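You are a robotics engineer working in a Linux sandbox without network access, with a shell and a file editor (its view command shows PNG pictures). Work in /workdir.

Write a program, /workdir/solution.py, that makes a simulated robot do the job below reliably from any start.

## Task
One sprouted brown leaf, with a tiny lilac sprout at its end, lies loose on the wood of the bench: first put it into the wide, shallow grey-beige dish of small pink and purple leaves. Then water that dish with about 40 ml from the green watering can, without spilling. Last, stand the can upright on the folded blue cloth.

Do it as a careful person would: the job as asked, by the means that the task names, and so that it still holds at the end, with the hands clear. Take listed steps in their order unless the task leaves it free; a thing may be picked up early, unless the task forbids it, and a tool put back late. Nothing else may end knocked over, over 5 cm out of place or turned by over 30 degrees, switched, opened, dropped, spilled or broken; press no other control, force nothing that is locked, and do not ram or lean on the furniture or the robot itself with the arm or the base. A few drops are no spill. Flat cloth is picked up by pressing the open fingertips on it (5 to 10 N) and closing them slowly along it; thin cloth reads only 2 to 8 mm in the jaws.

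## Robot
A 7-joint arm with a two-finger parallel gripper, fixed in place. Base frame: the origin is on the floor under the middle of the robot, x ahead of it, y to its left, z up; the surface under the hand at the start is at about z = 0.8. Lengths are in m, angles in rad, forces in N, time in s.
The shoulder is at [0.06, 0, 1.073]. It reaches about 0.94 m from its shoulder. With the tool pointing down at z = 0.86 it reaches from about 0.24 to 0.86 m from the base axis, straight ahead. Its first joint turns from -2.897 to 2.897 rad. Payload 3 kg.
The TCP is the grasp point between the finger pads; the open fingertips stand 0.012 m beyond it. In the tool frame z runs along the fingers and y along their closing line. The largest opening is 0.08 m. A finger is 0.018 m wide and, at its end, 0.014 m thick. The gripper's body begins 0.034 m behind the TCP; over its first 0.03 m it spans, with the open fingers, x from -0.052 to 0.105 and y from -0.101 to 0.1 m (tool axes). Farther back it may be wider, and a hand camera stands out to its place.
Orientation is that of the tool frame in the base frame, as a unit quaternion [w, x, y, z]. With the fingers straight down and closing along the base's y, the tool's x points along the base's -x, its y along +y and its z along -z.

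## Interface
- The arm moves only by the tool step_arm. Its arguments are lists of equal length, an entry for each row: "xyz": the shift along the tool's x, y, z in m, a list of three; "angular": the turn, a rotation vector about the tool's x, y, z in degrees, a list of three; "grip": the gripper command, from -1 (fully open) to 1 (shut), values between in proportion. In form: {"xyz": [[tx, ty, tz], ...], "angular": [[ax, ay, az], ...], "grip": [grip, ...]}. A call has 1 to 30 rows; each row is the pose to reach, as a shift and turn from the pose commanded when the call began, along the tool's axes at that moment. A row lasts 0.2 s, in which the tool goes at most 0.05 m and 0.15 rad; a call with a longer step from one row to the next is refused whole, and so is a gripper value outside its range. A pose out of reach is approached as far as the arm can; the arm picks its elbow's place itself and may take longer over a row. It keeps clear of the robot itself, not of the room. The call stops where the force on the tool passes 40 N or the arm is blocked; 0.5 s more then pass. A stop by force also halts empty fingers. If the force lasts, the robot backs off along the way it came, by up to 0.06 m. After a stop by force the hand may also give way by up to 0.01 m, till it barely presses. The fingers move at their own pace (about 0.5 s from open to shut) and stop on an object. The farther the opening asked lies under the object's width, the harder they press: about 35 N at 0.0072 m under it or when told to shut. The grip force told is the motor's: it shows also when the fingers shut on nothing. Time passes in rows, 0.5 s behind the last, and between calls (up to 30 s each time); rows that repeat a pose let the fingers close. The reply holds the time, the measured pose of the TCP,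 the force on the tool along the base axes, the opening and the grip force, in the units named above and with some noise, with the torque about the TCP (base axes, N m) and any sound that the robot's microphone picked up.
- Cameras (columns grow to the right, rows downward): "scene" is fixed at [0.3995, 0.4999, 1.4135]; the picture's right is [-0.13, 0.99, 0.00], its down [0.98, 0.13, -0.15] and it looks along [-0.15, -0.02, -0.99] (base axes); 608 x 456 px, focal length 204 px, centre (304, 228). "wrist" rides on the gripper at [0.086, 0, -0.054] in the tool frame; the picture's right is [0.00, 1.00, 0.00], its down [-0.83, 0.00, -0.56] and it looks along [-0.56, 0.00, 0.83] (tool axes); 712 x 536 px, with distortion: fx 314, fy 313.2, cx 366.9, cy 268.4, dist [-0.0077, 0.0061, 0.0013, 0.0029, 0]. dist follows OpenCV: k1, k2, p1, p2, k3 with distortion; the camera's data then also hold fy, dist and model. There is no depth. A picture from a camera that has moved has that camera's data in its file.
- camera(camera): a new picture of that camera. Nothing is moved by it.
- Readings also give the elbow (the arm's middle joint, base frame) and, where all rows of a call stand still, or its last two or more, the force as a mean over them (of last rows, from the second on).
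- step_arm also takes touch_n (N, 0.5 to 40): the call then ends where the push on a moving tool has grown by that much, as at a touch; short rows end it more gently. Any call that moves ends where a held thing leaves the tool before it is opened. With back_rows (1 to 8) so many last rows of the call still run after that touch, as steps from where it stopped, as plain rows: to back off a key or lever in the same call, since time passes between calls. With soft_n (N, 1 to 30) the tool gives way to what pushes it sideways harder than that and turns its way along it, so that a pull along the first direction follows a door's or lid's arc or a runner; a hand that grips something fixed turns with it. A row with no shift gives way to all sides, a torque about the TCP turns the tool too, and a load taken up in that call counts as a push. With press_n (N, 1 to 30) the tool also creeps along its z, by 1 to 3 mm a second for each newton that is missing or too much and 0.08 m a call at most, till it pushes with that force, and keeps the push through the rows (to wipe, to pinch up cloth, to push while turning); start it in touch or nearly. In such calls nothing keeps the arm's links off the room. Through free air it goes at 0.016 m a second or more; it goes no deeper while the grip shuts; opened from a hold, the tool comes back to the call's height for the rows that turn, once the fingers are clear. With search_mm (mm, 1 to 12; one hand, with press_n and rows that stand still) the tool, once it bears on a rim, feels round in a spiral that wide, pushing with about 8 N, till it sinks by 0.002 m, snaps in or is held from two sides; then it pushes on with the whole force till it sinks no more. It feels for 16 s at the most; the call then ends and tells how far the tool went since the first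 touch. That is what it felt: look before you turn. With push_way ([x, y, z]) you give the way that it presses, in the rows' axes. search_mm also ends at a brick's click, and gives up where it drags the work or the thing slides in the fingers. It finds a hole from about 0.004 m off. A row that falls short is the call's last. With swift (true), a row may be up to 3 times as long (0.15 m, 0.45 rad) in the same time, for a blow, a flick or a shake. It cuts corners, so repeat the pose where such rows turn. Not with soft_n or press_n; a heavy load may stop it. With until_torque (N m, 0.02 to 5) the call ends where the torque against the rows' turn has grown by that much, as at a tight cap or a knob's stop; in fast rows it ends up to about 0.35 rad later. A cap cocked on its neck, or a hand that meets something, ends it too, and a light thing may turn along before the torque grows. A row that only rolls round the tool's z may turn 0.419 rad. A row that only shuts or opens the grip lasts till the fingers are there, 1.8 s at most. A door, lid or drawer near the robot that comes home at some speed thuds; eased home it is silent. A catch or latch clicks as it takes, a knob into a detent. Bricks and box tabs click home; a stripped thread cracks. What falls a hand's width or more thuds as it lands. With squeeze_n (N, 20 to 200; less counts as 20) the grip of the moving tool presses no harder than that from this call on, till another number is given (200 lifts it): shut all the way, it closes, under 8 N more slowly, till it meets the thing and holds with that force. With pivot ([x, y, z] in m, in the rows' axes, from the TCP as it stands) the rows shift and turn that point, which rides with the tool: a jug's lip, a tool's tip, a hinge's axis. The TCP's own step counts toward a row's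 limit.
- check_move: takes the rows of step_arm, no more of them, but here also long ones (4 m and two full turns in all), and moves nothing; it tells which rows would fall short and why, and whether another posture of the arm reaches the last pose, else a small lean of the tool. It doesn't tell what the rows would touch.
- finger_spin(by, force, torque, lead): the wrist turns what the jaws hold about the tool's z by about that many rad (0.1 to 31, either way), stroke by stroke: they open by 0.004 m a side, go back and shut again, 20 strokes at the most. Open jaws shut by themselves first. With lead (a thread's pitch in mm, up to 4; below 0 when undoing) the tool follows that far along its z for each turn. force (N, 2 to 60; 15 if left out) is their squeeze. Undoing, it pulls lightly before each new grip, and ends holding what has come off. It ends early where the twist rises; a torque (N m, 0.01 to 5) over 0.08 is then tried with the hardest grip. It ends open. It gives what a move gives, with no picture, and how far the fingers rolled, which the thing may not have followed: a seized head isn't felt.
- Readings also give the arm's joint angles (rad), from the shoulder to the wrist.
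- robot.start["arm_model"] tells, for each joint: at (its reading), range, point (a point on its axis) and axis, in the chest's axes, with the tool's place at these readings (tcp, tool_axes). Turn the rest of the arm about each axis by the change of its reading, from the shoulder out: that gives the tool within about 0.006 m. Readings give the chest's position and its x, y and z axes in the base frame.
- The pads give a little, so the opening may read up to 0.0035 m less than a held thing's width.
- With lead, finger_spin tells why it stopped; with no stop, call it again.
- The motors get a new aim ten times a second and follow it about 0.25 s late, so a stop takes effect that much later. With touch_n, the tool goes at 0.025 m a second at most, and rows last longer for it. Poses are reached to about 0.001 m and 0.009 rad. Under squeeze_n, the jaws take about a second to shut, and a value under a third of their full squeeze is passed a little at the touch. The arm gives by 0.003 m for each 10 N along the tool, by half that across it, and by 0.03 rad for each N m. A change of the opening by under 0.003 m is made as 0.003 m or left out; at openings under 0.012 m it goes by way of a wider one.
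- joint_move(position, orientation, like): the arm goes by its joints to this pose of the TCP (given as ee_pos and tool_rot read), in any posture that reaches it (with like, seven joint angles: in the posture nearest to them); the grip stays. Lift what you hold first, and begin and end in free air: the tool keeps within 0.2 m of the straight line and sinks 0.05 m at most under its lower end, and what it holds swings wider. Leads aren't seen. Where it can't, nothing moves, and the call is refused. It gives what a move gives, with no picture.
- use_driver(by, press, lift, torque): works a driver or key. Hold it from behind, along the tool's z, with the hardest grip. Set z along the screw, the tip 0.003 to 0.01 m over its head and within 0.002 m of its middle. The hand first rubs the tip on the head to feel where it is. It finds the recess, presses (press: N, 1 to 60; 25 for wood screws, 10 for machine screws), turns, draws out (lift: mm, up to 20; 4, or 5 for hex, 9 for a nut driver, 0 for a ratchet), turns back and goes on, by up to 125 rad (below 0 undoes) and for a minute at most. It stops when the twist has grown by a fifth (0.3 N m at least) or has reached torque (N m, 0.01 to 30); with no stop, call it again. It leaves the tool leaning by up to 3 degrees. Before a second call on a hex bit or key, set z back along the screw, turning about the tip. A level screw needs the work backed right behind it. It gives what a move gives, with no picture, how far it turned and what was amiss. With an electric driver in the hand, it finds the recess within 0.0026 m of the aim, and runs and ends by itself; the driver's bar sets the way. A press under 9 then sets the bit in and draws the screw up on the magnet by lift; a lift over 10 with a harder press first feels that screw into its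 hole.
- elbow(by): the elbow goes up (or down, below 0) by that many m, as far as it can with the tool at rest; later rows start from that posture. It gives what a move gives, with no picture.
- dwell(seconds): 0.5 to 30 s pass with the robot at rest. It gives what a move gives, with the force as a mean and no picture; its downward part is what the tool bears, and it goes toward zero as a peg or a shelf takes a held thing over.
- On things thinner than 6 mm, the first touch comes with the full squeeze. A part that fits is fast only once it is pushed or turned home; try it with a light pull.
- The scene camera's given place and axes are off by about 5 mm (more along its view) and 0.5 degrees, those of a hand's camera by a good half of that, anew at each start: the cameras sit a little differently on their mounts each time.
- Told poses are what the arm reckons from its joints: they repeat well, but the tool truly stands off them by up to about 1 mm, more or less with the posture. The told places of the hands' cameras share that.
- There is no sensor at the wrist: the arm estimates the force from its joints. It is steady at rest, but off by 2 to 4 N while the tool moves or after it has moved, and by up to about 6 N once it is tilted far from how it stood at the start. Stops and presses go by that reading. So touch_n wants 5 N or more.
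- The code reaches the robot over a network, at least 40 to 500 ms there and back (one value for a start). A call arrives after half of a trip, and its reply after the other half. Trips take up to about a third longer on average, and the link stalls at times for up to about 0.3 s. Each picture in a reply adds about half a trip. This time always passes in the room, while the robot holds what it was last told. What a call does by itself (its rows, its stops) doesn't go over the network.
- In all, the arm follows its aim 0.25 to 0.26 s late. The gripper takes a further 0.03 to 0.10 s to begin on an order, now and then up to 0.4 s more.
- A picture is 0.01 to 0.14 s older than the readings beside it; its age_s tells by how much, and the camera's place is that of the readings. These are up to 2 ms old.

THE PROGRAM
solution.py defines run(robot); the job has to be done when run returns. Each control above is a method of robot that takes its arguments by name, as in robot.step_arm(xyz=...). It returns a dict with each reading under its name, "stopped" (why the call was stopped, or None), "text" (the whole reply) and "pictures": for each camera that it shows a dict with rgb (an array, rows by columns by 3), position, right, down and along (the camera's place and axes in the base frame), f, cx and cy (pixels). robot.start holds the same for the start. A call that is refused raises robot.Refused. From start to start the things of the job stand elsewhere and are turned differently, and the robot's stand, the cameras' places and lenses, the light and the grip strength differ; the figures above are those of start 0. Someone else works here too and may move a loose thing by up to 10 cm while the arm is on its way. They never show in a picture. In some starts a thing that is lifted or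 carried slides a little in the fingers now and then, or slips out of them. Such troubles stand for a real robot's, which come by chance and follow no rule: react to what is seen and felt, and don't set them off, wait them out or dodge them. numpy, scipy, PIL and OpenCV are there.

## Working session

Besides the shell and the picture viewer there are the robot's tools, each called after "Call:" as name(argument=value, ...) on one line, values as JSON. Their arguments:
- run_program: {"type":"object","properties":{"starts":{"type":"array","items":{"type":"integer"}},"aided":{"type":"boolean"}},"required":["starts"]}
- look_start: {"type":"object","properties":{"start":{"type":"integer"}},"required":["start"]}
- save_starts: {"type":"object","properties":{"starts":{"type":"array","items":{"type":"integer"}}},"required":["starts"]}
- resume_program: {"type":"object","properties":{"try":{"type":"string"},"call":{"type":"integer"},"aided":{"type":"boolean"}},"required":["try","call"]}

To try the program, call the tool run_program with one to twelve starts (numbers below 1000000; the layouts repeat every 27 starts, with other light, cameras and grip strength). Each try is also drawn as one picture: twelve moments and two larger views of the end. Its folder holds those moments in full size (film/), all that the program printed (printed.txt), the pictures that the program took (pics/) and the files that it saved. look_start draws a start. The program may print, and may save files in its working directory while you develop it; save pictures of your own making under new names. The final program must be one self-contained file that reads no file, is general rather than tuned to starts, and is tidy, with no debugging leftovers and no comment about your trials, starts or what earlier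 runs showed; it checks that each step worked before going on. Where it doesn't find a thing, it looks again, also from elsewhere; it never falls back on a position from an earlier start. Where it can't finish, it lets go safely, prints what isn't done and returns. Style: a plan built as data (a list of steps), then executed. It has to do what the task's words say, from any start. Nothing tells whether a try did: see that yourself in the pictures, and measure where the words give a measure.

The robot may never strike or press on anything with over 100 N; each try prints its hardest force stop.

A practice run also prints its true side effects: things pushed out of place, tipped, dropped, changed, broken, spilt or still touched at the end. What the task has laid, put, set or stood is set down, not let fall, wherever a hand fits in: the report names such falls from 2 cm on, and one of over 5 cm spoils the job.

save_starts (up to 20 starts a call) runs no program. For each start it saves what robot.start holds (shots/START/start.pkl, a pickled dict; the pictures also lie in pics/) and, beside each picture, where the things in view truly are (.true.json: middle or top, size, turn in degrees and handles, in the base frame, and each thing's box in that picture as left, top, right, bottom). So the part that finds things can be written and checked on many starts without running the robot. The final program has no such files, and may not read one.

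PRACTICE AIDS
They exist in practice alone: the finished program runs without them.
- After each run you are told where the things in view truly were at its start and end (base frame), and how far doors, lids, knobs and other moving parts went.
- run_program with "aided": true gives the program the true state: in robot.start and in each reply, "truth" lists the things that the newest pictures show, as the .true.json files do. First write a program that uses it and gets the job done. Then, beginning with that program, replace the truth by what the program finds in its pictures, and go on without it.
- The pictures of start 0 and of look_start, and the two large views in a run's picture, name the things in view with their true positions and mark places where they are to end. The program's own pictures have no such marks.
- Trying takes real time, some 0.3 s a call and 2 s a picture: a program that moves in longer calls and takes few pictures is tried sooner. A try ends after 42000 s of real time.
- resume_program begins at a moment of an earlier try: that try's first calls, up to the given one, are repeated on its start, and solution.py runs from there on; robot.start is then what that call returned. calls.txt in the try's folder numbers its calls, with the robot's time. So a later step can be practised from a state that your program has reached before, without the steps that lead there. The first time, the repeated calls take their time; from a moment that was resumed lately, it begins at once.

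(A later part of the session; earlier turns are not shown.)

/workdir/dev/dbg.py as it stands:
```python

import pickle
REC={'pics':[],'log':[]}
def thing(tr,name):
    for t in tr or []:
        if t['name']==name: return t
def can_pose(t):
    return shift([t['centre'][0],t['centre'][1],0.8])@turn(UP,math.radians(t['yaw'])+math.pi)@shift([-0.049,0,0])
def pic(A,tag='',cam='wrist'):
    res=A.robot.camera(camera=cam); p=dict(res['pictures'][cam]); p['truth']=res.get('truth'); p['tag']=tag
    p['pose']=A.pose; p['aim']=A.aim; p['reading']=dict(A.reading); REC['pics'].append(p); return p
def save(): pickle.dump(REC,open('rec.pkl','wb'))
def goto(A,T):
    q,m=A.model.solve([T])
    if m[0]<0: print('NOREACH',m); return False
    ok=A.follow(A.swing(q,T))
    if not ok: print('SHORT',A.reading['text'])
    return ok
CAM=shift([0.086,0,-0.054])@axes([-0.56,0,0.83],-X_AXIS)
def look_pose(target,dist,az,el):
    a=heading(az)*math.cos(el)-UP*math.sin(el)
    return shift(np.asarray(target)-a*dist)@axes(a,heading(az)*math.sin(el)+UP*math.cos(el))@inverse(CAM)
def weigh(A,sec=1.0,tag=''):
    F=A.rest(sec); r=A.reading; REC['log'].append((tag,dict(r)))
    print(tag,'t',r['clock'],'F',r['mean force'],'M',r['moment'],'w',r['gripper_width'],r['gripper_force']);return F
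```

```bash
cd /workdir && ls && cat mk.sh && cat dev/p1.py dev/p2.py
```

```text
dev
mk.sh
mont.py
pics
runs
shots
solution.py
start0
tab.py
v
#!/bin/bash
cat dev/p[0-9].py dev/dbg.py "$@" > solution.py
import math
from dataclasses import dataclass

import cv2
import numpy as np
from scipy.interpolate import make_interp_spline
from scipy.ndimage import map_coordinates
from scipy.optimize import least_squares, minimize
from scipy.spatial.transform import Rotation

BENCH = 0.8
UP = np.array([0.0, 0.0, 1.0])
X_AXIS, Y_AXIS = np.eye(3)[:2]
DEG = math.pi / 180


class Trouble(Exception):
    """A step didn't work."""


# --------------------------------------------------------------------- geometry

def unit(v):
    return np.asarray(v, float) / np.linalg.norm(v)


def wrap(angle):
    return (angle + math.pi) % (2 * math.pi) - math.pi


def heading(angle):
    return np.array([math.cos(angle), math.sin(angle), 0.0])


def bearing(v):
    return math.atan2(v[1], v[0])


def turn(axis, angle):
    """Pose that turns about an axis through the origin."""
    pose = np.eye(4)
    pose[:3, :3] = Rotation.from_rotvec(unit(axis) * angle).as_matrix()
    return pose


def shift(v):
    pose = np.eye(4)
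    pose[:3, 3] = v
    return pose


def axes(z, x):
    """Pose with its z along `z` and its x as near to `x` as can be."""
    z = unit(z)
    x = unit(x - z * np.dot(x, z))
    pose = np.eye(4)
    pose[:3, :3] = np.column_stack([x, np.cross(z, x), z])
    return pose


def inverse(pose):
    return np.linalg.inv(pose)


def apply(pose, points):
    return np.asarray(points) @ pose[:3, :3].T + pose[:3, 3]


def rotvec(pose):
    return Rotation.from_matrix(pose[..., :3, :3]).as_rotvec()


def nudge(six):
    """Pose from a shift and a rotation vector."""
    pose = shift(six[:3])
    pose[:3, :3] = Rotation.from_rotvec(six[3:]).as_matrix()
    return pose


def gap(a, b):
    """Distance and angle between two poses."""
    step = inverse(a) @ b
    return np.linalg.norm(step[:3, 3]), np.linalg.norm(rotvec(step))


def blend(a, b, s):
    step = inverse(a) @ b
    return a @ nudge(np.r_[step[:3, 3], rotvec(step)] * s)


def line(a, b, count=6):
    return [blend(a, b, s) for s in np.linspace(0, 1, count + 1)[1:]]


# ---------------------------------------------------------------------- the arm

class Kinematics:
    """Forward and inverse kinematics, for many postures at once."""

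    def __init__(self, start):
        model = start["arm_model"]
        chest = shift(start["chest position"])
        chest[:3, :3] = np.array(start["chest axes"]).T
        self.zero = np.array(model["at"])
        self.points = apply(chest, model["point"])
        self.axes = np.array([unit(chest[:3, :3] @ a) for a in model["axis"]])
        tool_axes = np.array(model["tool_axes"])
        self.tool = chest @ shift(model["tcp"]) @ axes(tool_axes[2], tool_axes[0])
        self.shoulder = self.points[1]
        self.low, self.high = np.array(model["range"]).T
        self.low[3] = 0.5    # the elbow is straight here
        self.low[5] = 0.1    # and here the wrist

    def forward(self, q):
        """Tool poses, and the point and axis of each joint, for postures q (n x 7)."""
        chain = np.tile(np.eye(4), (len(q), 1, 1))
        points, directions = [], []
        for j, (point, axis) in enumerate(zip(self.points, self.axes)):
            points.append(chain[:, :3, :3] @ point + chain[:, :3, 3])
            directions.append(chain[:, :3, :3] @ axis)
            joint = np.tile(np.eye(4), (len(q), 1, 1))
            joint[:, :3, :3] = Rotation.from_rotvec(np.outer(q[:, j] - self.zero[j], axis)).as_matrix()
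            joint[:, :3, 3] = point - joint[:, :3, :3] @ point
            chain = chain @ joint
        return chain @ self.tool, np.stack(points, 1), np.stack(directions, 1)

    def guess(self, poses):
        """Rough elbow-up postures for these tool poses."""
        out = poses[:, :3, 3] - self.shoulder
        q = np.tile([0.0, 0.3, 0.0, 1.8, 0.0, 1.05, 0.0], (len(poses), 1))
        q[:, 0] = np.arctan2(out[:, 1], out[:, 0])
        middle = (self.low[6] + self.high[6]) / 2
        yaw = np.arctan2(-poses[:, 0, 1], poses[:, 1, 1])
        q[:, 6] = middle + wrap(q[:, 0] - yaw - middle)
        return q

    def solve(self, poses, q=None, rounds=25):
        """Postures for the poses, and their margins to the joints' ends (below 0: no reach)."""
        poses = np.asarray(poses)
        q = self.guess(poses) if q is None else np.array(q, float)
        for k in range(rounds + 1):
            tool, points, directions = self.forward(q)
            error = np.hstack([poses[:, :3, 3] - tool[:, :3, 3],
                               0.3 * rotvec(poses[:, :3, :3] @ tool[:, :3, :3].transpose(0, 2, 1))])
            if k == rounds:
                break
            swing = np.cross(directions, tool[:, None, :3, 3] - points)
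            jac = np.concatenate([swing, 0.3 * directions], 2).transpose(0, 2, 1)
            pull = np.zeros_like(q)
            pull[:, 2] = -0.5 * q[:, 2] * (k < rounds - 3)
            rest = error[..., None] - jac @ pull[..., None]
            gram = jac @ jac.transpose(0, 2, 1) + 1e-4 * np.eye(6)
            step = pull + (jac.transpose(0, 2, 1) @ np.linalg.solve(gram, rest))[..., 0]
            step /= np.maximum(1, np.abs(step).max(1, keepdims=True) / 0.4)
            q = np.clip(q + step, self.low, self.high)
        miss = np.linalg.norm(error, axis=1)
        margin = np.minimum(q - self.low, self.high - q).min(1)
        return q, np.where(miss < 0.002, margin, -miss)

    def track(self, paths, q):
        """Postures along paths (n x k poses) begun in postures q, and the least margin of each."""
        paths = np.asarray(paths)
        q = np.broadcast_to(q, (len(paths), 7))
        postures, margins = [], []
        for k in range(paths.shape[1]):
            q, margin = self.solve(paths[:, k], q, rounds=6)
            postures.append(q)
            margins.append(margin)
        return np.stack(postures, 1), np.min(margins, 0)


class Arm:
    """Moves the tool along poses given in the base frame."""

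    OPENING = 0.08

    def __init__(self, robot):
        self.robot = robot
        self.model = Kinematics(robot.start)
        self.reading = robot.start
        self.aim = self.pose
        self.grip = 1 - 2 * min(self.width / self.OPENING, 1)

    @property
    def pose(self):
        w, x, y, z = self.reading["tool_rot"]
        pose = shift(self.reading["ee_pos"])
        pose[:3, :3] = Rotation.from_quat([x, y, z, w]).as_matrix()
        return pose

    @property
    def joints(self):
        return np.array(self.reading["joint angles"])

    @property
    def width(self):
        return self.reading["gripper_width"]

    def send(self, poses, **options):
        """One call of step_arm. Tells whether it ran to its end."""
        steps = inverse(self.aim) @ np.array(poses)
        self.reading = self.robot.step_arm(xyz=steps[:, :3, 3].tolist(),
                                           angular=np.degrees(rotvec(steps)).tolist(),
                                           grip=[self.grip] * len(poses), **options)
        distance, angle = gap(poses[-1], self.pose)
        short = any(key.startswith("out of reach") for key in self.reading)
        arrived = not self.reading["stopped"] and distance < 0.006 and angle < 0.03
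        self.aim = poses[-1] if arrived and not short else self.pose
        return arrived

    def follow(self, path, speed=0.2, spin=0.6, **options):
        """Goes through the poses, easing in and out. Tells whether it got to the last."""
        path = [self.aim] + list(path)
        rows = [max(d / speed, a / spin) / 0.2 + 1e-6 for d, a in map(gap, path, path[1:])]
        marks = np.r_[0, np.cumsum(rows)]
        calls = math.ceil(marks[-1] / 24)
        share = marks[-1] / calls
        count = math.ceil(share) + (4 if share > 2 else 1)
        pace = np.minimum(np.minimum(np.arange(count) + 1, count - np.arange(count)) / 4, 1)
        for call in range(calls):
            places = np.interp(share * (call + np.cumsum(pace) / pace.sum()), marks, np.arange(len(path)))
            legs = np.minimum(places.astype(int), len(path) - 2)
            if not self.send([blend(path[k], path[k + 1], s - k) for k, s in zip(legs, places)], **options):
                return False
        return True

    def move(self, path, **options):
        if not self.follow(path, **options):
            raise Trouble(f"the arm stopped short ({self.reading['stopped'] or 'out of reach'})")

    def swing(self, postures, goal, count=16):
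        """Tool poses on the joints' straight way from here through postures to the goal pose."""
        corners = [self.joints] + list(postures)
        q = np.vstack([np.linspace(a, b, count + 1)[1:] for a, b in zip(corners, corners[1:])])
        poses = self.model.forward(np.vstack([self.joints, q]))[0]
        first, last = inverse(poses[0]) @ self.aim, inverse(poses[-1]) @ goal
        return [p @ blend(first, last, s) for p, s in zip(poses, np.linspace(0, 1, len(poses)))][1:]

    def jaws(self, width, rows=3, **options):
        self.grip = float(np.clip(1 - 2 * width / self.OPENING, -1, 1))
        self.send([self.aim] * rows, **options)

    def rest(self, seconds):
        """Waits, and gives the mean force on the tool."""
        self.reading = self.robot.dwell(seconds=seconds)
        return np.array(self.reading["mean force"])
```

```bash
cd /workdir && cat dev/p3.py dev/p4.py dev/p5.py dev/dbg.py dev/load.py mont.py
```

```text
# --------------------------------------------------------------------- pictures

class View:
    """A wrist picture with its camera, and its colours measured against the wood's."""

    def __init__(self, picture, tool, opening):
        self.pose = shift(picture["position"]) @ axes(picture["along"], np.array(picture["right"]))
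        self.focal = np.array([picture["f"], picture.get("fy", picture["f"])])
        self.centre = np.array([picture["cx"], picture["cy"]])
        self.lens = np.array(picture.get("dist", np.zeros(5)), float)
        self.rgb = cv2.GaussianBlur(np.asarray(picture["rgb"], np.float32), (0, 0), 0.6)
        self.size = self.rgb.shape[:2]
        self.clear = ~self.gripper(tool, opening)
        red, green, blue = np.log(self.rgb + 4).transpose(2, 0, 1)
        greener, bluer = green - red, blue - green
        brown = self.clear & (abs(greener + 0.17) < 0.15) & (abs(bluer + 0.22) < 0.17)
        self.greener = greener - np.median(greener[brown])
        self.bluer = bluer - np.median(bluer[brown])
        self.lighter = green - np.median(green[brown])

    def project(self, points):
        local = apply(inverse(self.pose), points)
        depth = np.maximum(local[..., 2], 1e-3)
        x, y = np.clip(local[..., 0] / depth, -3, 3), np.clip(local[..., 1] / depth, -3, 3)
        k1, k2, p1, p2, k3 = self.lens
        r2 = x * x + y * y
        near = np.minimum(r2, 2.5)
        gain = 1 + near * (k1 + near * (k2 + near * k3))
        bent = np.stack([x * gain + 2 * p1 * x * y + p2 * (r2 + 2 * x * x),
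                         y * gain + p1 * (r2 + 2 * y * y) + 2 * p2 * x * y], -1)
        return bent * self.focal + self.centre

    def rays(self, pixels):
        flat = (np.asarray(pixels, float).reshape(-1, 1, 2) - self.centre) / self.focal
        flat = cv2.undistortPoints(flat, np.eye(3), self.lens)[:, 0]
        return np.column_stack([flat, np.ones(len(flat))]) @ self.pose[:3, :3].T

    def at_height(self, pixels, z):
        """Where the pixels' rays meet the level z."""
        rays, eye = self.rays(pixels), self.pose[:3, 3]
        return eye + rays * ((z - eye[2]) / np.minimum(rays[:, 2:], -1e-3))

    def sample(self, image, points):
        """The image at these points of the room; NaN where they aren't in view."""
        return pick(np.where(self.clear, image, np.nan), self.project(points))

    def cover(self, hulls):
        """Mask of the pixels covered by convex bodies, each given by its corners."""
        mask = np.zeros(self.size, np.uint8)
        for corners in self.project(hulls):
            cv2.fillConvexPoly(mask, cv2.convexHull(np.round(corners * 16).astype(np.int32)), 1, shift=4)
        return mask > 0

    def gripper(self, tool, opening):
        """Mask of the robot's own fingers and hand."""
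        sections = [(0.014, 0.012, -0.004, 0.017), (-0.012, 0.014, -0.004, 0.022), (-0.040, 0.018, 0.003, 0.040)]
        fingers = [[[sx * x, side * (opening / 2 + y), z] for z, x, *ys in pair for y in ys for sx in (-1, 1)]
                   for pair in zip(sections, sections[1:]) for side in (-1, 1)]
        mask = self.cover(apply(tool, np.array(fingers)))
        mask[int(0.92 * self.size[0]):] = True
        return mask

    @property
    def wood(self):
        """Bare wood or floor, with knots and gaps closed over."""
        plain = (abs(self.greener) < 0.13) & (self.bluer > -0.33) & (self.bluer < 0.14) & (self.lighter > -0.8)
        return cv2.medianBlur(plain.astype(np.uint8), 9) > 0

    @property
    def green(self):
        return (self.greener > 0.26) & (self.bluer > -0.22) & (self.bluer < 0.14)

    @property
    def blue(self):
        return (self.greener > 0.3) & (self.bluer > 0.45)

    @property
    def lilac(self):
        return (self.bluer - self.greener > 0.24) & (self.bluer > 0.2) & (self.greener < 0.25) & (self.lighter > -0.6)


def pick(image, pixels):
    """Interpolated values of an image; NaN outside it."""
    flat = pixels.reshape(-1, 2)
    values = map_coordinates(image.astype(np.float32), flat.T[::-1], order=1, cval=np.nan)
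    return values.reshape(pixels.shape[:-1])


def mean_seen(values, axis=None, unseen=0.0):
    """Mean of the values that aren't NaN."""
    seen = np.isfinite(values).sum(axis)
    return np.where(seen > 0, np.nansum(values, axis) / np.maximum(seen, 1), unseen)


def grid(middle, reach, step):
    """Level square grid of points; the first index runs along x."""
    ticks = np.arange(-round(reach / step), round(reach / step) + 1) * step
    x, y = np.meshgrid(ticks, ticks, indexing="ij")
    return np.asarray(middle) + np.stack([x, y, 0 * x], -1)


def circle(radius, count=24, z=0.0):
    angles = np.arange(count) * 2 * math.pi / count
    return np.column_stack([radius * np.cos(angles), radius * np.sin(angles), np.full(count, z)])


# -------------------------------------------------------------- the watering can

def body_rings(profile, count):
    """Oval rings from rows of height, half length and half width."""
    return np.array([circle(1, count) * [a, b, 0] + z * UP for z, a, b in profile])


def tube_rings(spine, count):
    """Rings of a tube in the can's middle plane, from rows of x, z, half depth and half width."""
    centres = np.column_stack([spine[:, 0], 0 * spine[:, 0], spine[:, 1]])
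    across = np.cross(np.gradient(centres, axis=0), Y_AXIS)
    around = circle(1, count)
    return np.array([c + np.outer(around[:, 0] * depth, unit(n)) + np.outer(around[:, 1] * width, Y_AXIS)
                     for c, n, (depth, width) in zip(centres, across, spine[:, 2:])])


def resampled(rows_mm, count, smooth=True):
    rows = np.array(rows_mm, float) / 1000
    run = np.r_[0, np.cumsum(np.linalg.norm(np.diff(rows[:, :2], axis=0), axis=1))]
    return make_interp_spline(run, rows, k=3 if smooth else 1)(np.linspace(0, run[-1], count))


class Can:
    """The can's shape. Its frame lies in the middle of its foot, with x toward the spout."""

    BODY = resampled([(0, 67, 45), (4, 68, 46), (78, 66, 44.5), (90, 62, 42), (117, 43, 29), (126, 42, 28.5)],
                     22, smooth=False)
    HANDLE = resampled([(x, z, 5, 8.3) for x, z in [
        (-68, 27), (-82, 50), (-88, 75), (-88.5, 100), (-85, 125), (-77, 145), (-66, 161), (-51, 173),
        (-33, 180), (-13, 181.5), (4, 179), (17, 171), (27, 157), (33, 140), (37, 123)]], 36)
    SPOUT = resampled([(62, 32, 15, 13), (89, 50, 12, 11), (109, 65, 10, 9.5), (129, 85, 8, 8),
                       (149, 110, 7, 7), (169, 136, 6, 6), (187, 161, 5.5, 5.5)], 22)
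    STRUT = resampled([(42, 118, 4.5, 4), (139, 105, 4.5, 4)], 10, smooth=False)
    TIP = np.array([0.187, 0.0, 0.161])

    PARTS = [body_rings(BODY, 48), tube_rings(HANDLE, 16), tube_rings(SPOUT, 16), tube_rings(STRUT, 12)]
    SKIN = np.vstack([rings.reshape(-1, 3) for rings in PARTS])
    CORE = np.vstack([rings.mean(1)[::2] for rings in PARTS[1:3]] + [circle(0.035, 6, z) for z in (0.015, 0.05)])

    @classmethod
    def outline(cls, view, pose):
        """Points of the skin that lie on the can's outline in a view."""
        mask = np.zeros(view.size, bool)
        for rings in cls.PARTS:
            mask |= view.cover(apply(pose, np.concatenate([rings[:-1], rings[1:]], 1)))
        depth = cv2.distanceTransform(mask.astype(np.uint8), cv2.DIST_L2, 3)
        return cls.SKIN[view.sample(depth, apply(pose, cls.SKIN)) < 1.2]

    @classmethod
    def fit(cls, views, pose, freedom, rounds=5):
        """Lays the outline on the edges of the green in the views.

        `freedom` holds the likely error of the pose along and about its own axes.
        Gives the pose and the share of the outline that lies on an edge."""
        fields = []
        for view in views:
            green = cv2.medianBlur(view.green.astype(np.uint8), 3)
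            inside, outside = (cv2.distanceTransform(m, cv2.DIST_L2, 5) for m in (green, 1 - green))
            fields.append(cv2.GaussianBlur(np.where(green, 0.5 - inside, outside - 0.5), (0, 0), 0.8))

        def misses(scaled, outlines):
            placed = pose @ nudge(scaled * freedom)
            return np.concatenate([np.nan_to_num(pick(field, view.project(apply(placed, points))), nan=0.0)
                                   for view, field, points in zip(views, fields, outlines)])

        scaled = np.zeros(6)
        for slack in np.geomspace(5, 1, rounds):
            outlines = [cls.outline(view, pose @ nudge(scaled * freedom)) for view in views]
            if sum(map(len, outlines)) < 60:
                return pose, 0.0
            scaled = least_squares(lambda s: np.r_[misses(s, outlines), s], scaled, loss="cauchy",
                                   f_scale=slack, diff_step=None, max_nfev=12).x
        return pose @ nudge(scaled * freedom), float(np.mean(abs(misses(scaled, outlines)) < 1.5))


STANDING = np.array([0.02, 0.02, 0.0002, 0.0003, 0.0003, 0.3])


def find_can(views, middle, reach):
    """Pose of the can, standing within reach of a place; None if it isn't seen."""
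    def greenness(points):
        return mean_seen(np.stack([view.sample(view.green, points) for view in views]), 0, unseen=0.3).mean(-1)

    places = grid([middle[0], middle[1], BENCH], reach, 0.015).reshape(-1, 1, 3)
    places = places[np.argsort(-greenness(places + Can.CORE[-12:]))[:150]]
    turns = [turn(UP, a) for a in np.arange(0, 360, 8) * DEG]
    scores = np.array([greenness(places + apply(t, Can.CORE)) for t in turns])
    k, n = np.unravel_index(scores.argmax(), scores.shape)
    if scores[k, n] < 0.5:
        return None
    pose, share = Can.fit(views, shift(places[n, 0]) @ turns[k], STANDING)
    return upright(pose) if share > 0.4 else None


def upright(pose, z=BENCH):
    return shift([pose[0, 3], pose[1, 3], z]) @ turn(UP, bearing(pose[:3, 0]))


# ------------------------------------------------------- the dish, cloth and leaf

DISH_RADIUS = 0.13
DISH_RIM = BENCH + 0.039
DISH_LEAVES = BENCH + 0.028
CLOTH_TOP = BENCH + 0.02


def find_dish(views, middle, reach):
    """Middle of the disc of dark soil with purple leaves, at the bench's level; None if it isn't seen."""
    def shares(masks, points):
        return mean_seen(np.stack([v.sample(m, points) for v, m in zip(views, masks)]), 0).mean(-1)

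    soil = [cv2.blur((v.lighter < -0.75).astype(np.float32), (5, 5)) for v in views]
    purple = [cv2.blur(v.lilac.astype(np.float32), (5, 5)) for v in views]
    disc = np.vstack([circle(r, n, DISH_LEAVES - 0.005) for r, n in ((0.02, 5), (0.045, 11), (0.07, 17), (0.095, 23))])
    edge, rim = circle(0.104, 40, DISH_LEAVES - 0.005), circle(DISH_RADIUS - 0.003, 40, DISH_RIM)

    places = grid([middle[0], middle[1], 0], reach, 0.02).reshape(-1, 1, 3)
    scores = np.minimum(shares(soil, places + disc), 0.4) * np.minimum(shares(purple, places + disc), 0.2)
    scores *= 1 - np.minimum(2 * shares(soil, places + rim), 0.8)
    places = grid(places[scores.argmax(), 0], 0.04, 0.003).reshape(-1, 1, 3)
    best = places[(shares(soil, places + edge) - 2 * shares(soil, places + rim)).argmax()]
    if shares(soil, best + disc) < 0.15 or shares(purple, best + disc) < 0.04 or shares(soil, best + rim) > 0.2:
        return None
    return best[0] + BENCH * UP


def blobs(mask):
    count, labels = cv2.connectedComponents(mask.astype(np.uint8))
    for label in range(1, count):
        yield np.argwhere(labels == label)[:, ::-1]


def find_cloth(views):
    """Middle of the blue cloth's top, from a view that shows it whole; None if there is none."""
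    for view in reversed(views):
        open_view = cv2.erode(view.clear.astype(np.uint8), np.ones((5, 5)), borderValue=0)
        for pixels in blobs(cv2.medianBlur(view.blue.astype(np.uint8), 5)):
            if len(pixels) > 800 and open_view[pixels[:, 1], pixels[:, 0]].all():
                top = view.at_height(pixels, CLOTH_TOP - 0.005)[:, :2]
                middle, sides, _ = cv2.minAreaRect(top.astype(np.float32))
                if 0.1 < min(sides) and max(sides) < 0.24:
                    return np.array([*middle, CLOTH_TOP])
    return None


def find_leaf(view, level=BENCH):
    """Pose of the loose leaf: the middle of its blade, with x pointing away from its sprout."""
    pink = cv2.GaussianBlur(view.bluer - view.greener, (0, 0), 1.0)
    wood = view.wood
    blade = grid([0.025, 0, 0.004], 0.012, 0.002).reshape(-1, 3)
    blade = blade[np.linalg.norm(blade - blade.mean(0), axis=1) < 0.0121]
    angles = np.arange(0, 360, 4) * DEG
    blades = np.array([apply(turn(UP, a), blade) for a in angles])
    best, best_score = None, 0.025
    for pixels in blobs(view.lilac & view.clear):
        sprout = view.at_height(pixels.mean(0), level + 0.006)[0]
        distance = np.linalg.norm(sprout - view.pose[:3, 3])
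        size = math.sqrt(len(pixels)) * distance / view.focal[0]
        if not (0.006 < size < 0.022 and distance < 0.8):
            continue
        alone = mean_seen(view.sample(view.bluer > 0.2, sprout + circle(0.018, 48))) < 0.04
        if not alone or mean_seen(view.sample(wood, sprout + circle(0.055, 32))) < 0.5:
            continue
        tint = mean_seen(view.sample(np.clip(pink, -0.1, 0.2), sprout + blades), 1)
        if tint.max() - np.median(tint) > best_score:
            best_score = tint.max() - np.median(tint)
            weights = np.maximum(tint - tint.max() + best_score / 2, 0)
            way = bearing([weights @ np.cos(angles), weights @ np.sin(angles)])
            best = upright(shift(sprout + 0.026 * heading(way)) @ turn(UP, way), level)
    return best


# -------------------------------------------------------------------- the water

class Water:
    """The water in the can: how much lies under a level, and where its edge is seen."""

    WALL = 0.002
    INSIDE = resampled(1000 * (Can.BODY - [0, WALL, WALL]), 126, smooth=False)
    LINING = body_rings(INSIDE[4:-8], 360).reshape(-1, 3)
    LINING = LINING[(abs(LINING[:, 1]) > 0.018) | (LINING[:, 0] < 0) | (LINING[:, 2] > 0.06)]

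    @classmethod
    def volume(cls, pose, level):
        """Millilitres in a can in this pose, filled to this height in the room."""
        z, a, b = cls.INSIDE[2:].T
        slope = np.maximum(np.hypot(a * pose[2, 0], b * pose[2, 1]), 1e-3)
        cut = np.clip((level - pose[2, 3] - z * pose[2, 2]) / slope, -1, 1)
        areas = a * b * (math.pi / 2 + np.arcsin(cut) + cut * np.sqrt(1 - cut * cut))
        return 1e6 * np.trapezoid(areas, z)

    @classmethod
    def kept(cls, pose):
        """Millilitres that a can in this pose holds without running over its spout."""
        return cls.volume(pose, apply(pose, Can.TIP)[2])

    @classmethod
    def in_sight(cls, view, pose):
        """Points of the inner wall that the view shows through the can's mouth."""
        eye = apply(inverse(pose), view.pose[:3, 3])
        z, a, b = cls.INSIDE[-1]
        mouth = cls.LINING + (eye - cls.LINING) * ((z - cls.LINING[:, 2:]) / (eye[2] - cls.LINING[:, 2:]))
        points = apply(pose, cls.LINING[np.hypot(mouth[:, 0] / (a - 0.001), mouth[:, 1] / (b - 0.001)) < 1])
        rings = Can.PARTS[1][8:]
        handle = view.cover(apply(pose, np.concatenate([rings[:-1], rings[1:]], 1)))
        return points[view.sample(cv2.dilate(handle.astype(np.uint8), np.ones((5, 5))), points) < 0.01]


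import pickle
REC={'pics':[],'log':[]}
def thing(tr,name):
    for t in tr or []:
        if t['name']==name: return t
def can_pose(t):
    return shift([t['centre'][0],t['centre'][1],0.8])@turn(UP,math.radians(t['yaw'])+math.pi)@shift([-0.049,0,0])
def pic(A,tag='',cam='wrist'):
    res=A.robot.camera(camera=cam); p=dict(res['pictures'][cam]); p['truth']=res.get('truth'); p['tag']=tag
    p['pose']=A.pose; p['aim']=A.aim; p['reading']=dict(A.reading); REC['pics'].append(p); return p
def save(): pickle.dump(REC,open('rec.pkl','wb'))
def goto(A,T):
    q,m=A.model.solve([T])
    if m[0]<0: print('NOREACH',m); return False
    ok=A.follow(A.swing(q,T))
    if not ok: print('SHORT',A.reading['text'])
    return ok
CAM=shift([0.086,0,-0.054])@axes([-0.56,0,0.83],-X_AXIS)
def look_pose(target,dist,az,el):
    a=heading(az)*math.cos(el)-UP*math.sin(el)
    return shift(np.asarray(target)-a*dist)@axes(a,heading(az)*math.sin(el)+UP*math.cos(el))@inverse(CAM)
def weigh(A,sec=1.0,tag=''):
    F=A.rest(sec); r=A.reading; REC['log'].append((tag,dict(r)))
    print(tag,'t',r['clock'],'F',r['mean force'],'M',r['moment'],'w',r['gripper_width'],r['gripper_force']);return F
import glob,sys,time
for f in sorted(glob.glob('dev/p[0-9].py')): exec(compile(open(f).read(),f,'exec'))
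exec(open('dev/dbg.py').read())
sys.path.insert(0,'.')
from mont import mont
def V(p):
    v=View(p,p['pose'],p['reading']['gripper_width']); v.tag=p['tag']; v.truth=p['truth']; v.raw=p['rgb']; v.tool=p['pose']; return v
DS=[0,1,2,3,4,5,6,7,8,9,11,12]
def ds(s): return pickle.load(open(f'runs/007_start{s}/rec.pkl','rb'))
def u8(x,lo,hi): return cv2.cvtColor(np.clip((np.nan_to_num(x)-lo)/(hi-lo)*255,0,255).astype('u1'),cv2.COLOR_GRAY2BGR)
import cv2,sys,numpy as np
def mont(files,cols,out,scale=1.0):
    ims=[cv2.imread(f) if isinstance(f,str) else f for f in files]
    h=max(i.shape[0] for i in ims);w=max(i.shape[1] for i in ims)
    rows=(len(ims)+cols-1)//cols
    M=np.zeros((rows*h,cols*w,3),np.uint8)
    for k,i in enumerate(ims):
        M[k//cols*h:k//cols*h+i.shape[0],k%cols*w:k%cols*w+i.shape[1]]=i
    if scale!=1: M=cv2.resize(M,None,fx=scale,fy=scale,interpolation=cv2.INTER_AREA if scale<1 else cv2.INTER_CUBIC)
    cv2.imwrite(out,M)
if __name__=='__main__':
    mont(sys.argv[4:],int(sys.argv[2]),sys.argv[1],float(sys.argv[3]))
```

View /workdir/start0/pics/000_scene.png

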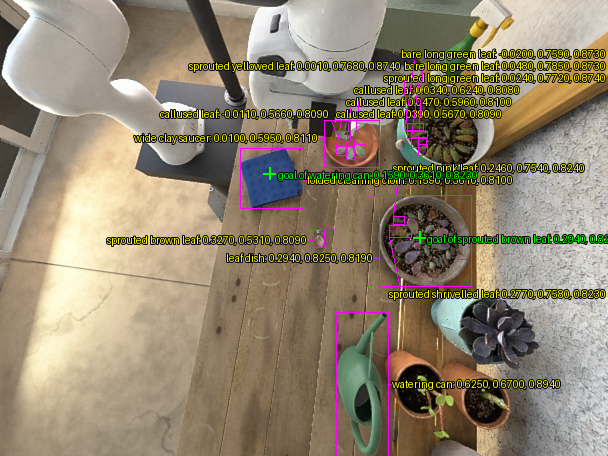

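View /workdir/start0/pics/000_wrist.png

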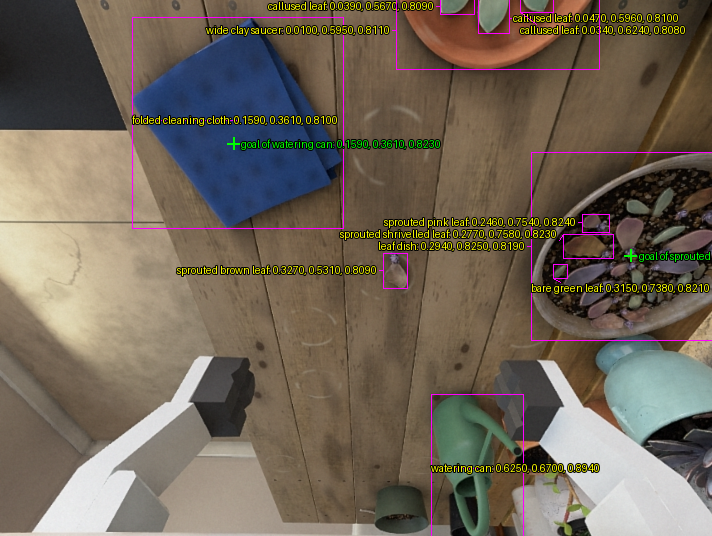

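```bash
cd /workdir && ls dev runs && cat tab.py && python tab.py | head -60 && cat dev/reach.py
```

```text
dev:
base.py
dbg.py
e1.py
e2.py
e3.py
e4.py
geo.py
load.py
p1.py
p2.py
p3.py
p4.py
p5.py
reach.py
t1.py

runs:
003_start10
004_start10
005_start3
006_start23
007_start0
007_start1
007_start11
007_start12
007_start2
007_start3
007_start4
007_start5
007_start6
007_start7
007_start8
007_start9
import json,pickle,sys
import numpy as np
for s in range(40):
    t=json.load(open(f'shots/{s}/pics/000_scene.true.json'))['things']
    t2=json.load(open(f'shots/{s}/pics/000_wrist.true.json'))['things']
    d=pickle.load(open(f'shots/{s}/start.pkl','rb'))
    print(s,'ee',d['ee_pos'],d['tool_rot'],'cam',d['pictures']['scene']['position'],d['pictures']['scene']['f'], d['chest position'])
    for n in ['sprouted brown leaf','leaf dish','watering can','folded cleaning cloth']:
        x=[a for a in t+t2 if a['name']==n]
        if x:
            a=x[0];print('    ',n[:12],a['centre'],a['size'],a['yaw'],a['tilt'],a['foot_top_z'],a.get('handles',''))
        else: print('    ',n,'NOT SEEN')
0 ee [0.1728, 0.4959, 1.1009] [0.0, 0.0, 1.0, 0.0] cam [0.3995 0.4999 1.4135] 203.8 [0.0, -0.0001, 1.0728]
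     sprouted bro [0.327, 0.531, 0.809] [0.048, 0.045, 0.021] -132.0 42 [0.779, 0.838] 
     leaf dish [0.294, 0.825, 0.819] [0.259, 0.259, 0.039] 0.0 0 [0.8, 0.839] 
     watering can [0.625, 0.67, 0.894] [0.284, 0.092, 0.187] -3.0 0 [0.8, 0.987] [[0.687, 0.667, 0.979]]
     folded clean [0.159, 0.361, 0.81] [0.161, 0.168, 0.02] -155.0 0 [0.799, 0.821] 
1 ee [0.1144, 0.5007, 1.0771] [0.0, 0.001, 1.0, 0.0] cam [0.3996 0.6489 1.4147] 242.9 [0.0001, 0.0001, 1.0729]
     sprouted bro [0.227, 0.524, 0.809] [0.048, 0.045, 0.021] 52.0 42 [0.779, 0.838] 
     leaf dish [0.194, 0.825, 0.819] [0.259, 0.259, 0.039] 0.0 0 [0.8, 0.839] 
     watering can [0.565, 0.568, 0.894] [0.284, 0.092, 0.187] -111.0 0 [0.8, 0.987] [[0.542, 0.509, 0.979]]
     folded clean [0.176, 0.347, 0.81] [0.161, 0.168, 0.02] 16.0 0 [0.799, 0.821] 
2 ee [-0.0279, 0.4807, 1.1259] [0.0, 0.0, 1.0, 0.0] cam [ 0.2191 -0.4977  1.5745] 242.2 [0.0, 0.0001, 1.073]
     sprouted bro [0.307, 0.548, 0.809] [0.048, 0.045, 0.021] 21.0 42 [0.779, 0.838] 
     leaf dish [0.294, 0.825, 0.819] [0.259, 0.259, 0.039] 0.0 0 [0.8, 0.839] 
     watering can [0.537, 0.535, 0.894] [0.284, 0.092, 0.187] 15.0 0 [0.8, 0.987] [[0.597, 0.552, 0.979]]
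     folded clean [0.571, 0.309, 0.81] [0.161, 0.168, 0.02] -2.0 0 [0.799, 0.821] 
3 ee [0.1999, 0.462, 1.1181] [0.0, 0.0, 1.0, 0.0] cam [0.399  0.6486 1.4139] 279.8 [0.0001, -0.0001, 1.073]
     sprouted bro [0.227, 0.524, 0.809] [0.048, 0.045, 0.021] 52.0 42 [0.779, 0.838] 
     leaf dish [0.194, 0.825, 0.819] [0.259, 0.259, 0.039] 0.0 0 [0.8, 0.839] 
     watering can [0.49, 0.584, 0.894] [0.284, 0.092, 0.187] 141.0 0 [0.8, 0.987] [[0.442, 0.623, 0.979]]
     folded clean [0.386, 0.328, 0.81] [0.161, 0.168, 0.02] -134.0 0 [0.799, 0.821] 
4 ee [-0.0126, 0.4106, 1.1503] [-0.002, -0.001, 1.0, 0.002] cam [0.3988 0.6484 1.4142] 214.0 [0.0, 0.0002, 1.0728]
     sprouted bro [0.279, 0.514, 0.809] [0.048, 0.045, 0.021] -139.0 42 [0.779, 0.838] 
     leaf dish [0.244, 0.825, 0.819] [0.259, 0.259, 0.039] 0.0 0 [0.8, 0.839] 
     watering can [0.566, 0.546, 0.894] [0.284, 0.092, 0.187] -78.0 0 [0.8, 0.987] [[0.579, 0.485, 0.979]]
     folded clean [0.335, 0.36, 0.81] [0.161, 0.168, 0.02] -2.0 0 [0.799, 0.821] 
5 ee [0.38, 0.3202, 1.1541] [0.0, 0.0, 1.0, 0.0] cam [0.0518 0.6495 1.574 ] 283.3 [0.0, 0.0001, 1.0729]
     sprouted bro [0.349, 0.538, 0.809] [0.048, 0.045, 0.021] 132.0 42 [0.779, 0.838] 
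     leaf dish [0.294, 0.825, 0.819] [0.259, 0.259, 0.039] 0.0 0 [0.8, 0.839] 
     watering can [0.722, 0.544, 0.894] [0.284, 0.092, 0.187] -159.0 0 [0.8, 0.987] [[0.663, 0.522, 0.979]]
     folded clean [0.381, 0.343, 0.81] [0.161, 0.168, 0.02] -157.0 0 [0.799, 0.821] 
6 ee [0.343, 0.3432, 1.0807] [0.0, 0.0, 1.0, 0.0] cam [0.0507 0.6489 1.5738] 309.9 [0.0002, -0.0001, 1.0731]
     sprouted bro [0.242, 0.544, 0.809] [0.048, 0.045, 0.021] 75.0 42 [0.779, 0.838] 
     leaf dish [0.244, 0.825, 0.819] [0.259, 0.259, 0.039] 0.0 0 [0.8, 0.839] 
     watering can [0.606, 0.521, 0.894] [0.284, 0.092, 0.187] -63.0 0 [0.8, 0.987] [[0.634, 0.465, 0.979]]
     folded clean [0.233, 0.342, 0.81] [0.161, 0.168, 0.02] -33.0 0 [0.799, 0.821] 
7 ee [-0.0025, 0.4694, 1.1523] [0.0, 0.0, 1.0, 0.0] cam [ 0.2201 -0.4974  1.5746] 295.2 [-0.0, -0.0001, 1.073]
     sprouted bro [0.141, 0.54, 0.809] [0.048, 0.045, 0.021] 106.0 42 [0.779, 0.838] 
     leaf dish [0.144, 0.825, 0.819] [0.259, 0.259, 0.039] 0.0 0 [0.8, 0.839] 
     watering can [0.606, 0.618, 0.894] [0.284, 0.092, 0.187] 153.0 0 [0.8, 0.987] [[0.551, 0.647, 0.979]]
     folded clean [0.297, 0.324, 0.81] [0.161, 0.168, 0.02] 166.0 0 [0.799, 0.821] 
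8 ee [0.2529, 0.4978, 1.1589] [0.0, 0.0, 1.0, 0.0] cam [0.3989 0.649  1.4139] 220.3 [-0.0002, -0.0001, 1.073]
     sprouted bro [0.279, 0.567, 0.809] [0.048, 0.045, 0.021] -101.0 42 [0.779, 0.838] 
     leaf dish [0.244, 0.875, 0.819] [0.259, 0.259, 0.039] 0.0 0 [0.8, 0.839] 
     watering can [0.714, 0.521, 0.894] [0.284, 0.092, 0.187] 131.0 0 [0.8, 0.987] [[0.673, 0.568, 0.979]]
     folded clean [0.443, 0.474, 0.81] [0.161, 0.168, 0.02] 85.0 0 [0.799, 0.821] 
9 ee [0.2789, 0.471, 1.1508] [0.0, 0.0, 1.0, 0.0] cam [ 0.2216 -0.6469  1.5763] 260.2 [0.0001, 0.0, 1.0732]
     sprouted bro [0.277, 0.524, 0.809] [0.048, 0.045, 0.021] 52.0 42 [0.779, 0.838] 
     leaf dish [0.244, 0.825, 0.819] [0.259, 0.259, 0.039] 0.0 0 [0.8, 0.839] 
     watering can [0.71, 0.611, 0.894] [0.284, 0.092, 0.187] 150.0 0 [0.8, 0.987] [[0.656, 0.643, 0.979]]
     folded clean [0.325, 0.36, 0.81] [0.161, 0.168, 0.02] 115.0 0 [0.799, 0.821] 
10 ee [-0.0688, 0.4158, 1.1684] [0.0, -0.001, 1.0, 0.0] cam [0.3991 0.6486 1.5739] 277.8 [-0.0002, 0.0, 1.0728]
     sprouted bro [0.308, 0.515, 0.809] [0.048, 0.045, 0.021] -24.0 42 [0.779, 0.838] 
     leaf dish [0.244, 0.825, 0.819] [0.259, 0.259, 0.039] 0.0 0 [0.8, 0.839] 
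     watering can [0.508, 0.528, 0.894] [0.284, 0.092, 0.187] -21.0 0 [0.8, 0.987] [[0.567, 0.505, 0.979]]
     folded clean [0.193, 0.317, 0.81] [0.161, 0.168, 0.02] 114.0 0 [0.799, 0.821] 
11 ee [0.4227, -0.2375, 1.092] [0.0, 0.0, 1.0, 0.0] cam [0.2201 0.6474 1.4146] 282.1 [0.0, -0.0001, 1.0732]
     sprouted bro [0.471, 0.193, 0.809] [0.048, 0.045, 0.021] -118.0 42 [0.779, 0.838] 
     leaf dish [0.775, 0.206, 0.819] [0.259, 0.259, 0.039] -90.0 0 [0.8, 0.839] 
     watering can [0.575, -0.204, 0.894] [0.284, 0.092, 0.187] -86.0 0 [0.8, 0.987] [[0.579, -0.267, 0.979]]
     folded clean [0.304, 0.36, 0.81] [0.161, 0.168, 0.02] 78.0 0 [0.799, 0.821] 
exec(open('dev/p1.py').read()+open('dev/p2.py').read()+open('dev/dbg.py').read())
import json,time
TIP=np.array([0.187,0,0.161])
def G(p,l,flip=False,pt=(-0.041,0,0.177)):
    return shift(pt)@turn(Y_AXIS,-p*DEG)@turn(X_AXIS,l*DEG)@axes(-UP,X_AXIS if flip else -X_AXIS)
for s in range(27):
    st=pickle.load(open(f'shots/{s}/start.pkl','rb')); K=Kinematics(st)
    tr=json.load(open(f'shots/{s}/pics/000_scene.true.json'))['things']+json.load(open(f'shots/{s}/pics/000_wrist.true.json'))['things']
    C=can_pose(thing(tr,'watering can')); D=np.array(thing(tr,'leaf dish')['centre'])
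    out=C[:3,3]-K.shoulder; phi=np.degrees(wrap(bearing(C[:3,0])-bearing(out)))
    az=bearing(D-K.shoulder); tip=D-heading(az)*0.04; tip[2]=0.91
    P=shift(tip)@turn(UP,az)@turn(Y_AXIS,37*DEG)@shift(-TIP)
    o=[]
    for p in (10,20,30):
        ls=(-25,-12,0,12,25)
        g=np.array([G(p,l) for l in ls])
        m=np.minimum(K.solve(C@g)[1],K.solve(shift([0,0,0.05])@C@g)[1]); m2=K.solve(P@g)[1]
        o.append(''.join('#' if a>0.15 and b>0.15 else 'c' if a>0.15 else 'p' if b>0.15 else '.' for a,b in zip(m,m2)))
    print(s,'r %.2f phi %4.0f'%(np.linalg.norm(out[:2]),phi),o)Traceback (most recent call last):
  File "/workdir/tab.py", line 7, in <module>
    print(s,'ee',d['ee_pos'],d['tool_rot'],'cam',d['pictures']['scene']['position'],d['pictures']['scene']['f'], d['chest position'])
    ~~~~~^^^^^^^^^^^^^^^^^^^^^^^^^^^^^^^^^^^^^^^^^^^^^^^^^^^^^^^^^^^^^^^^^^^^^^^^^^^^^^^^^^^^^^^^^^^^^^^^^^^^^^^^^^^^^^^^^^^^^^^^^^^^
BrokenPipeError: [Errno 32] Broken pipe
```

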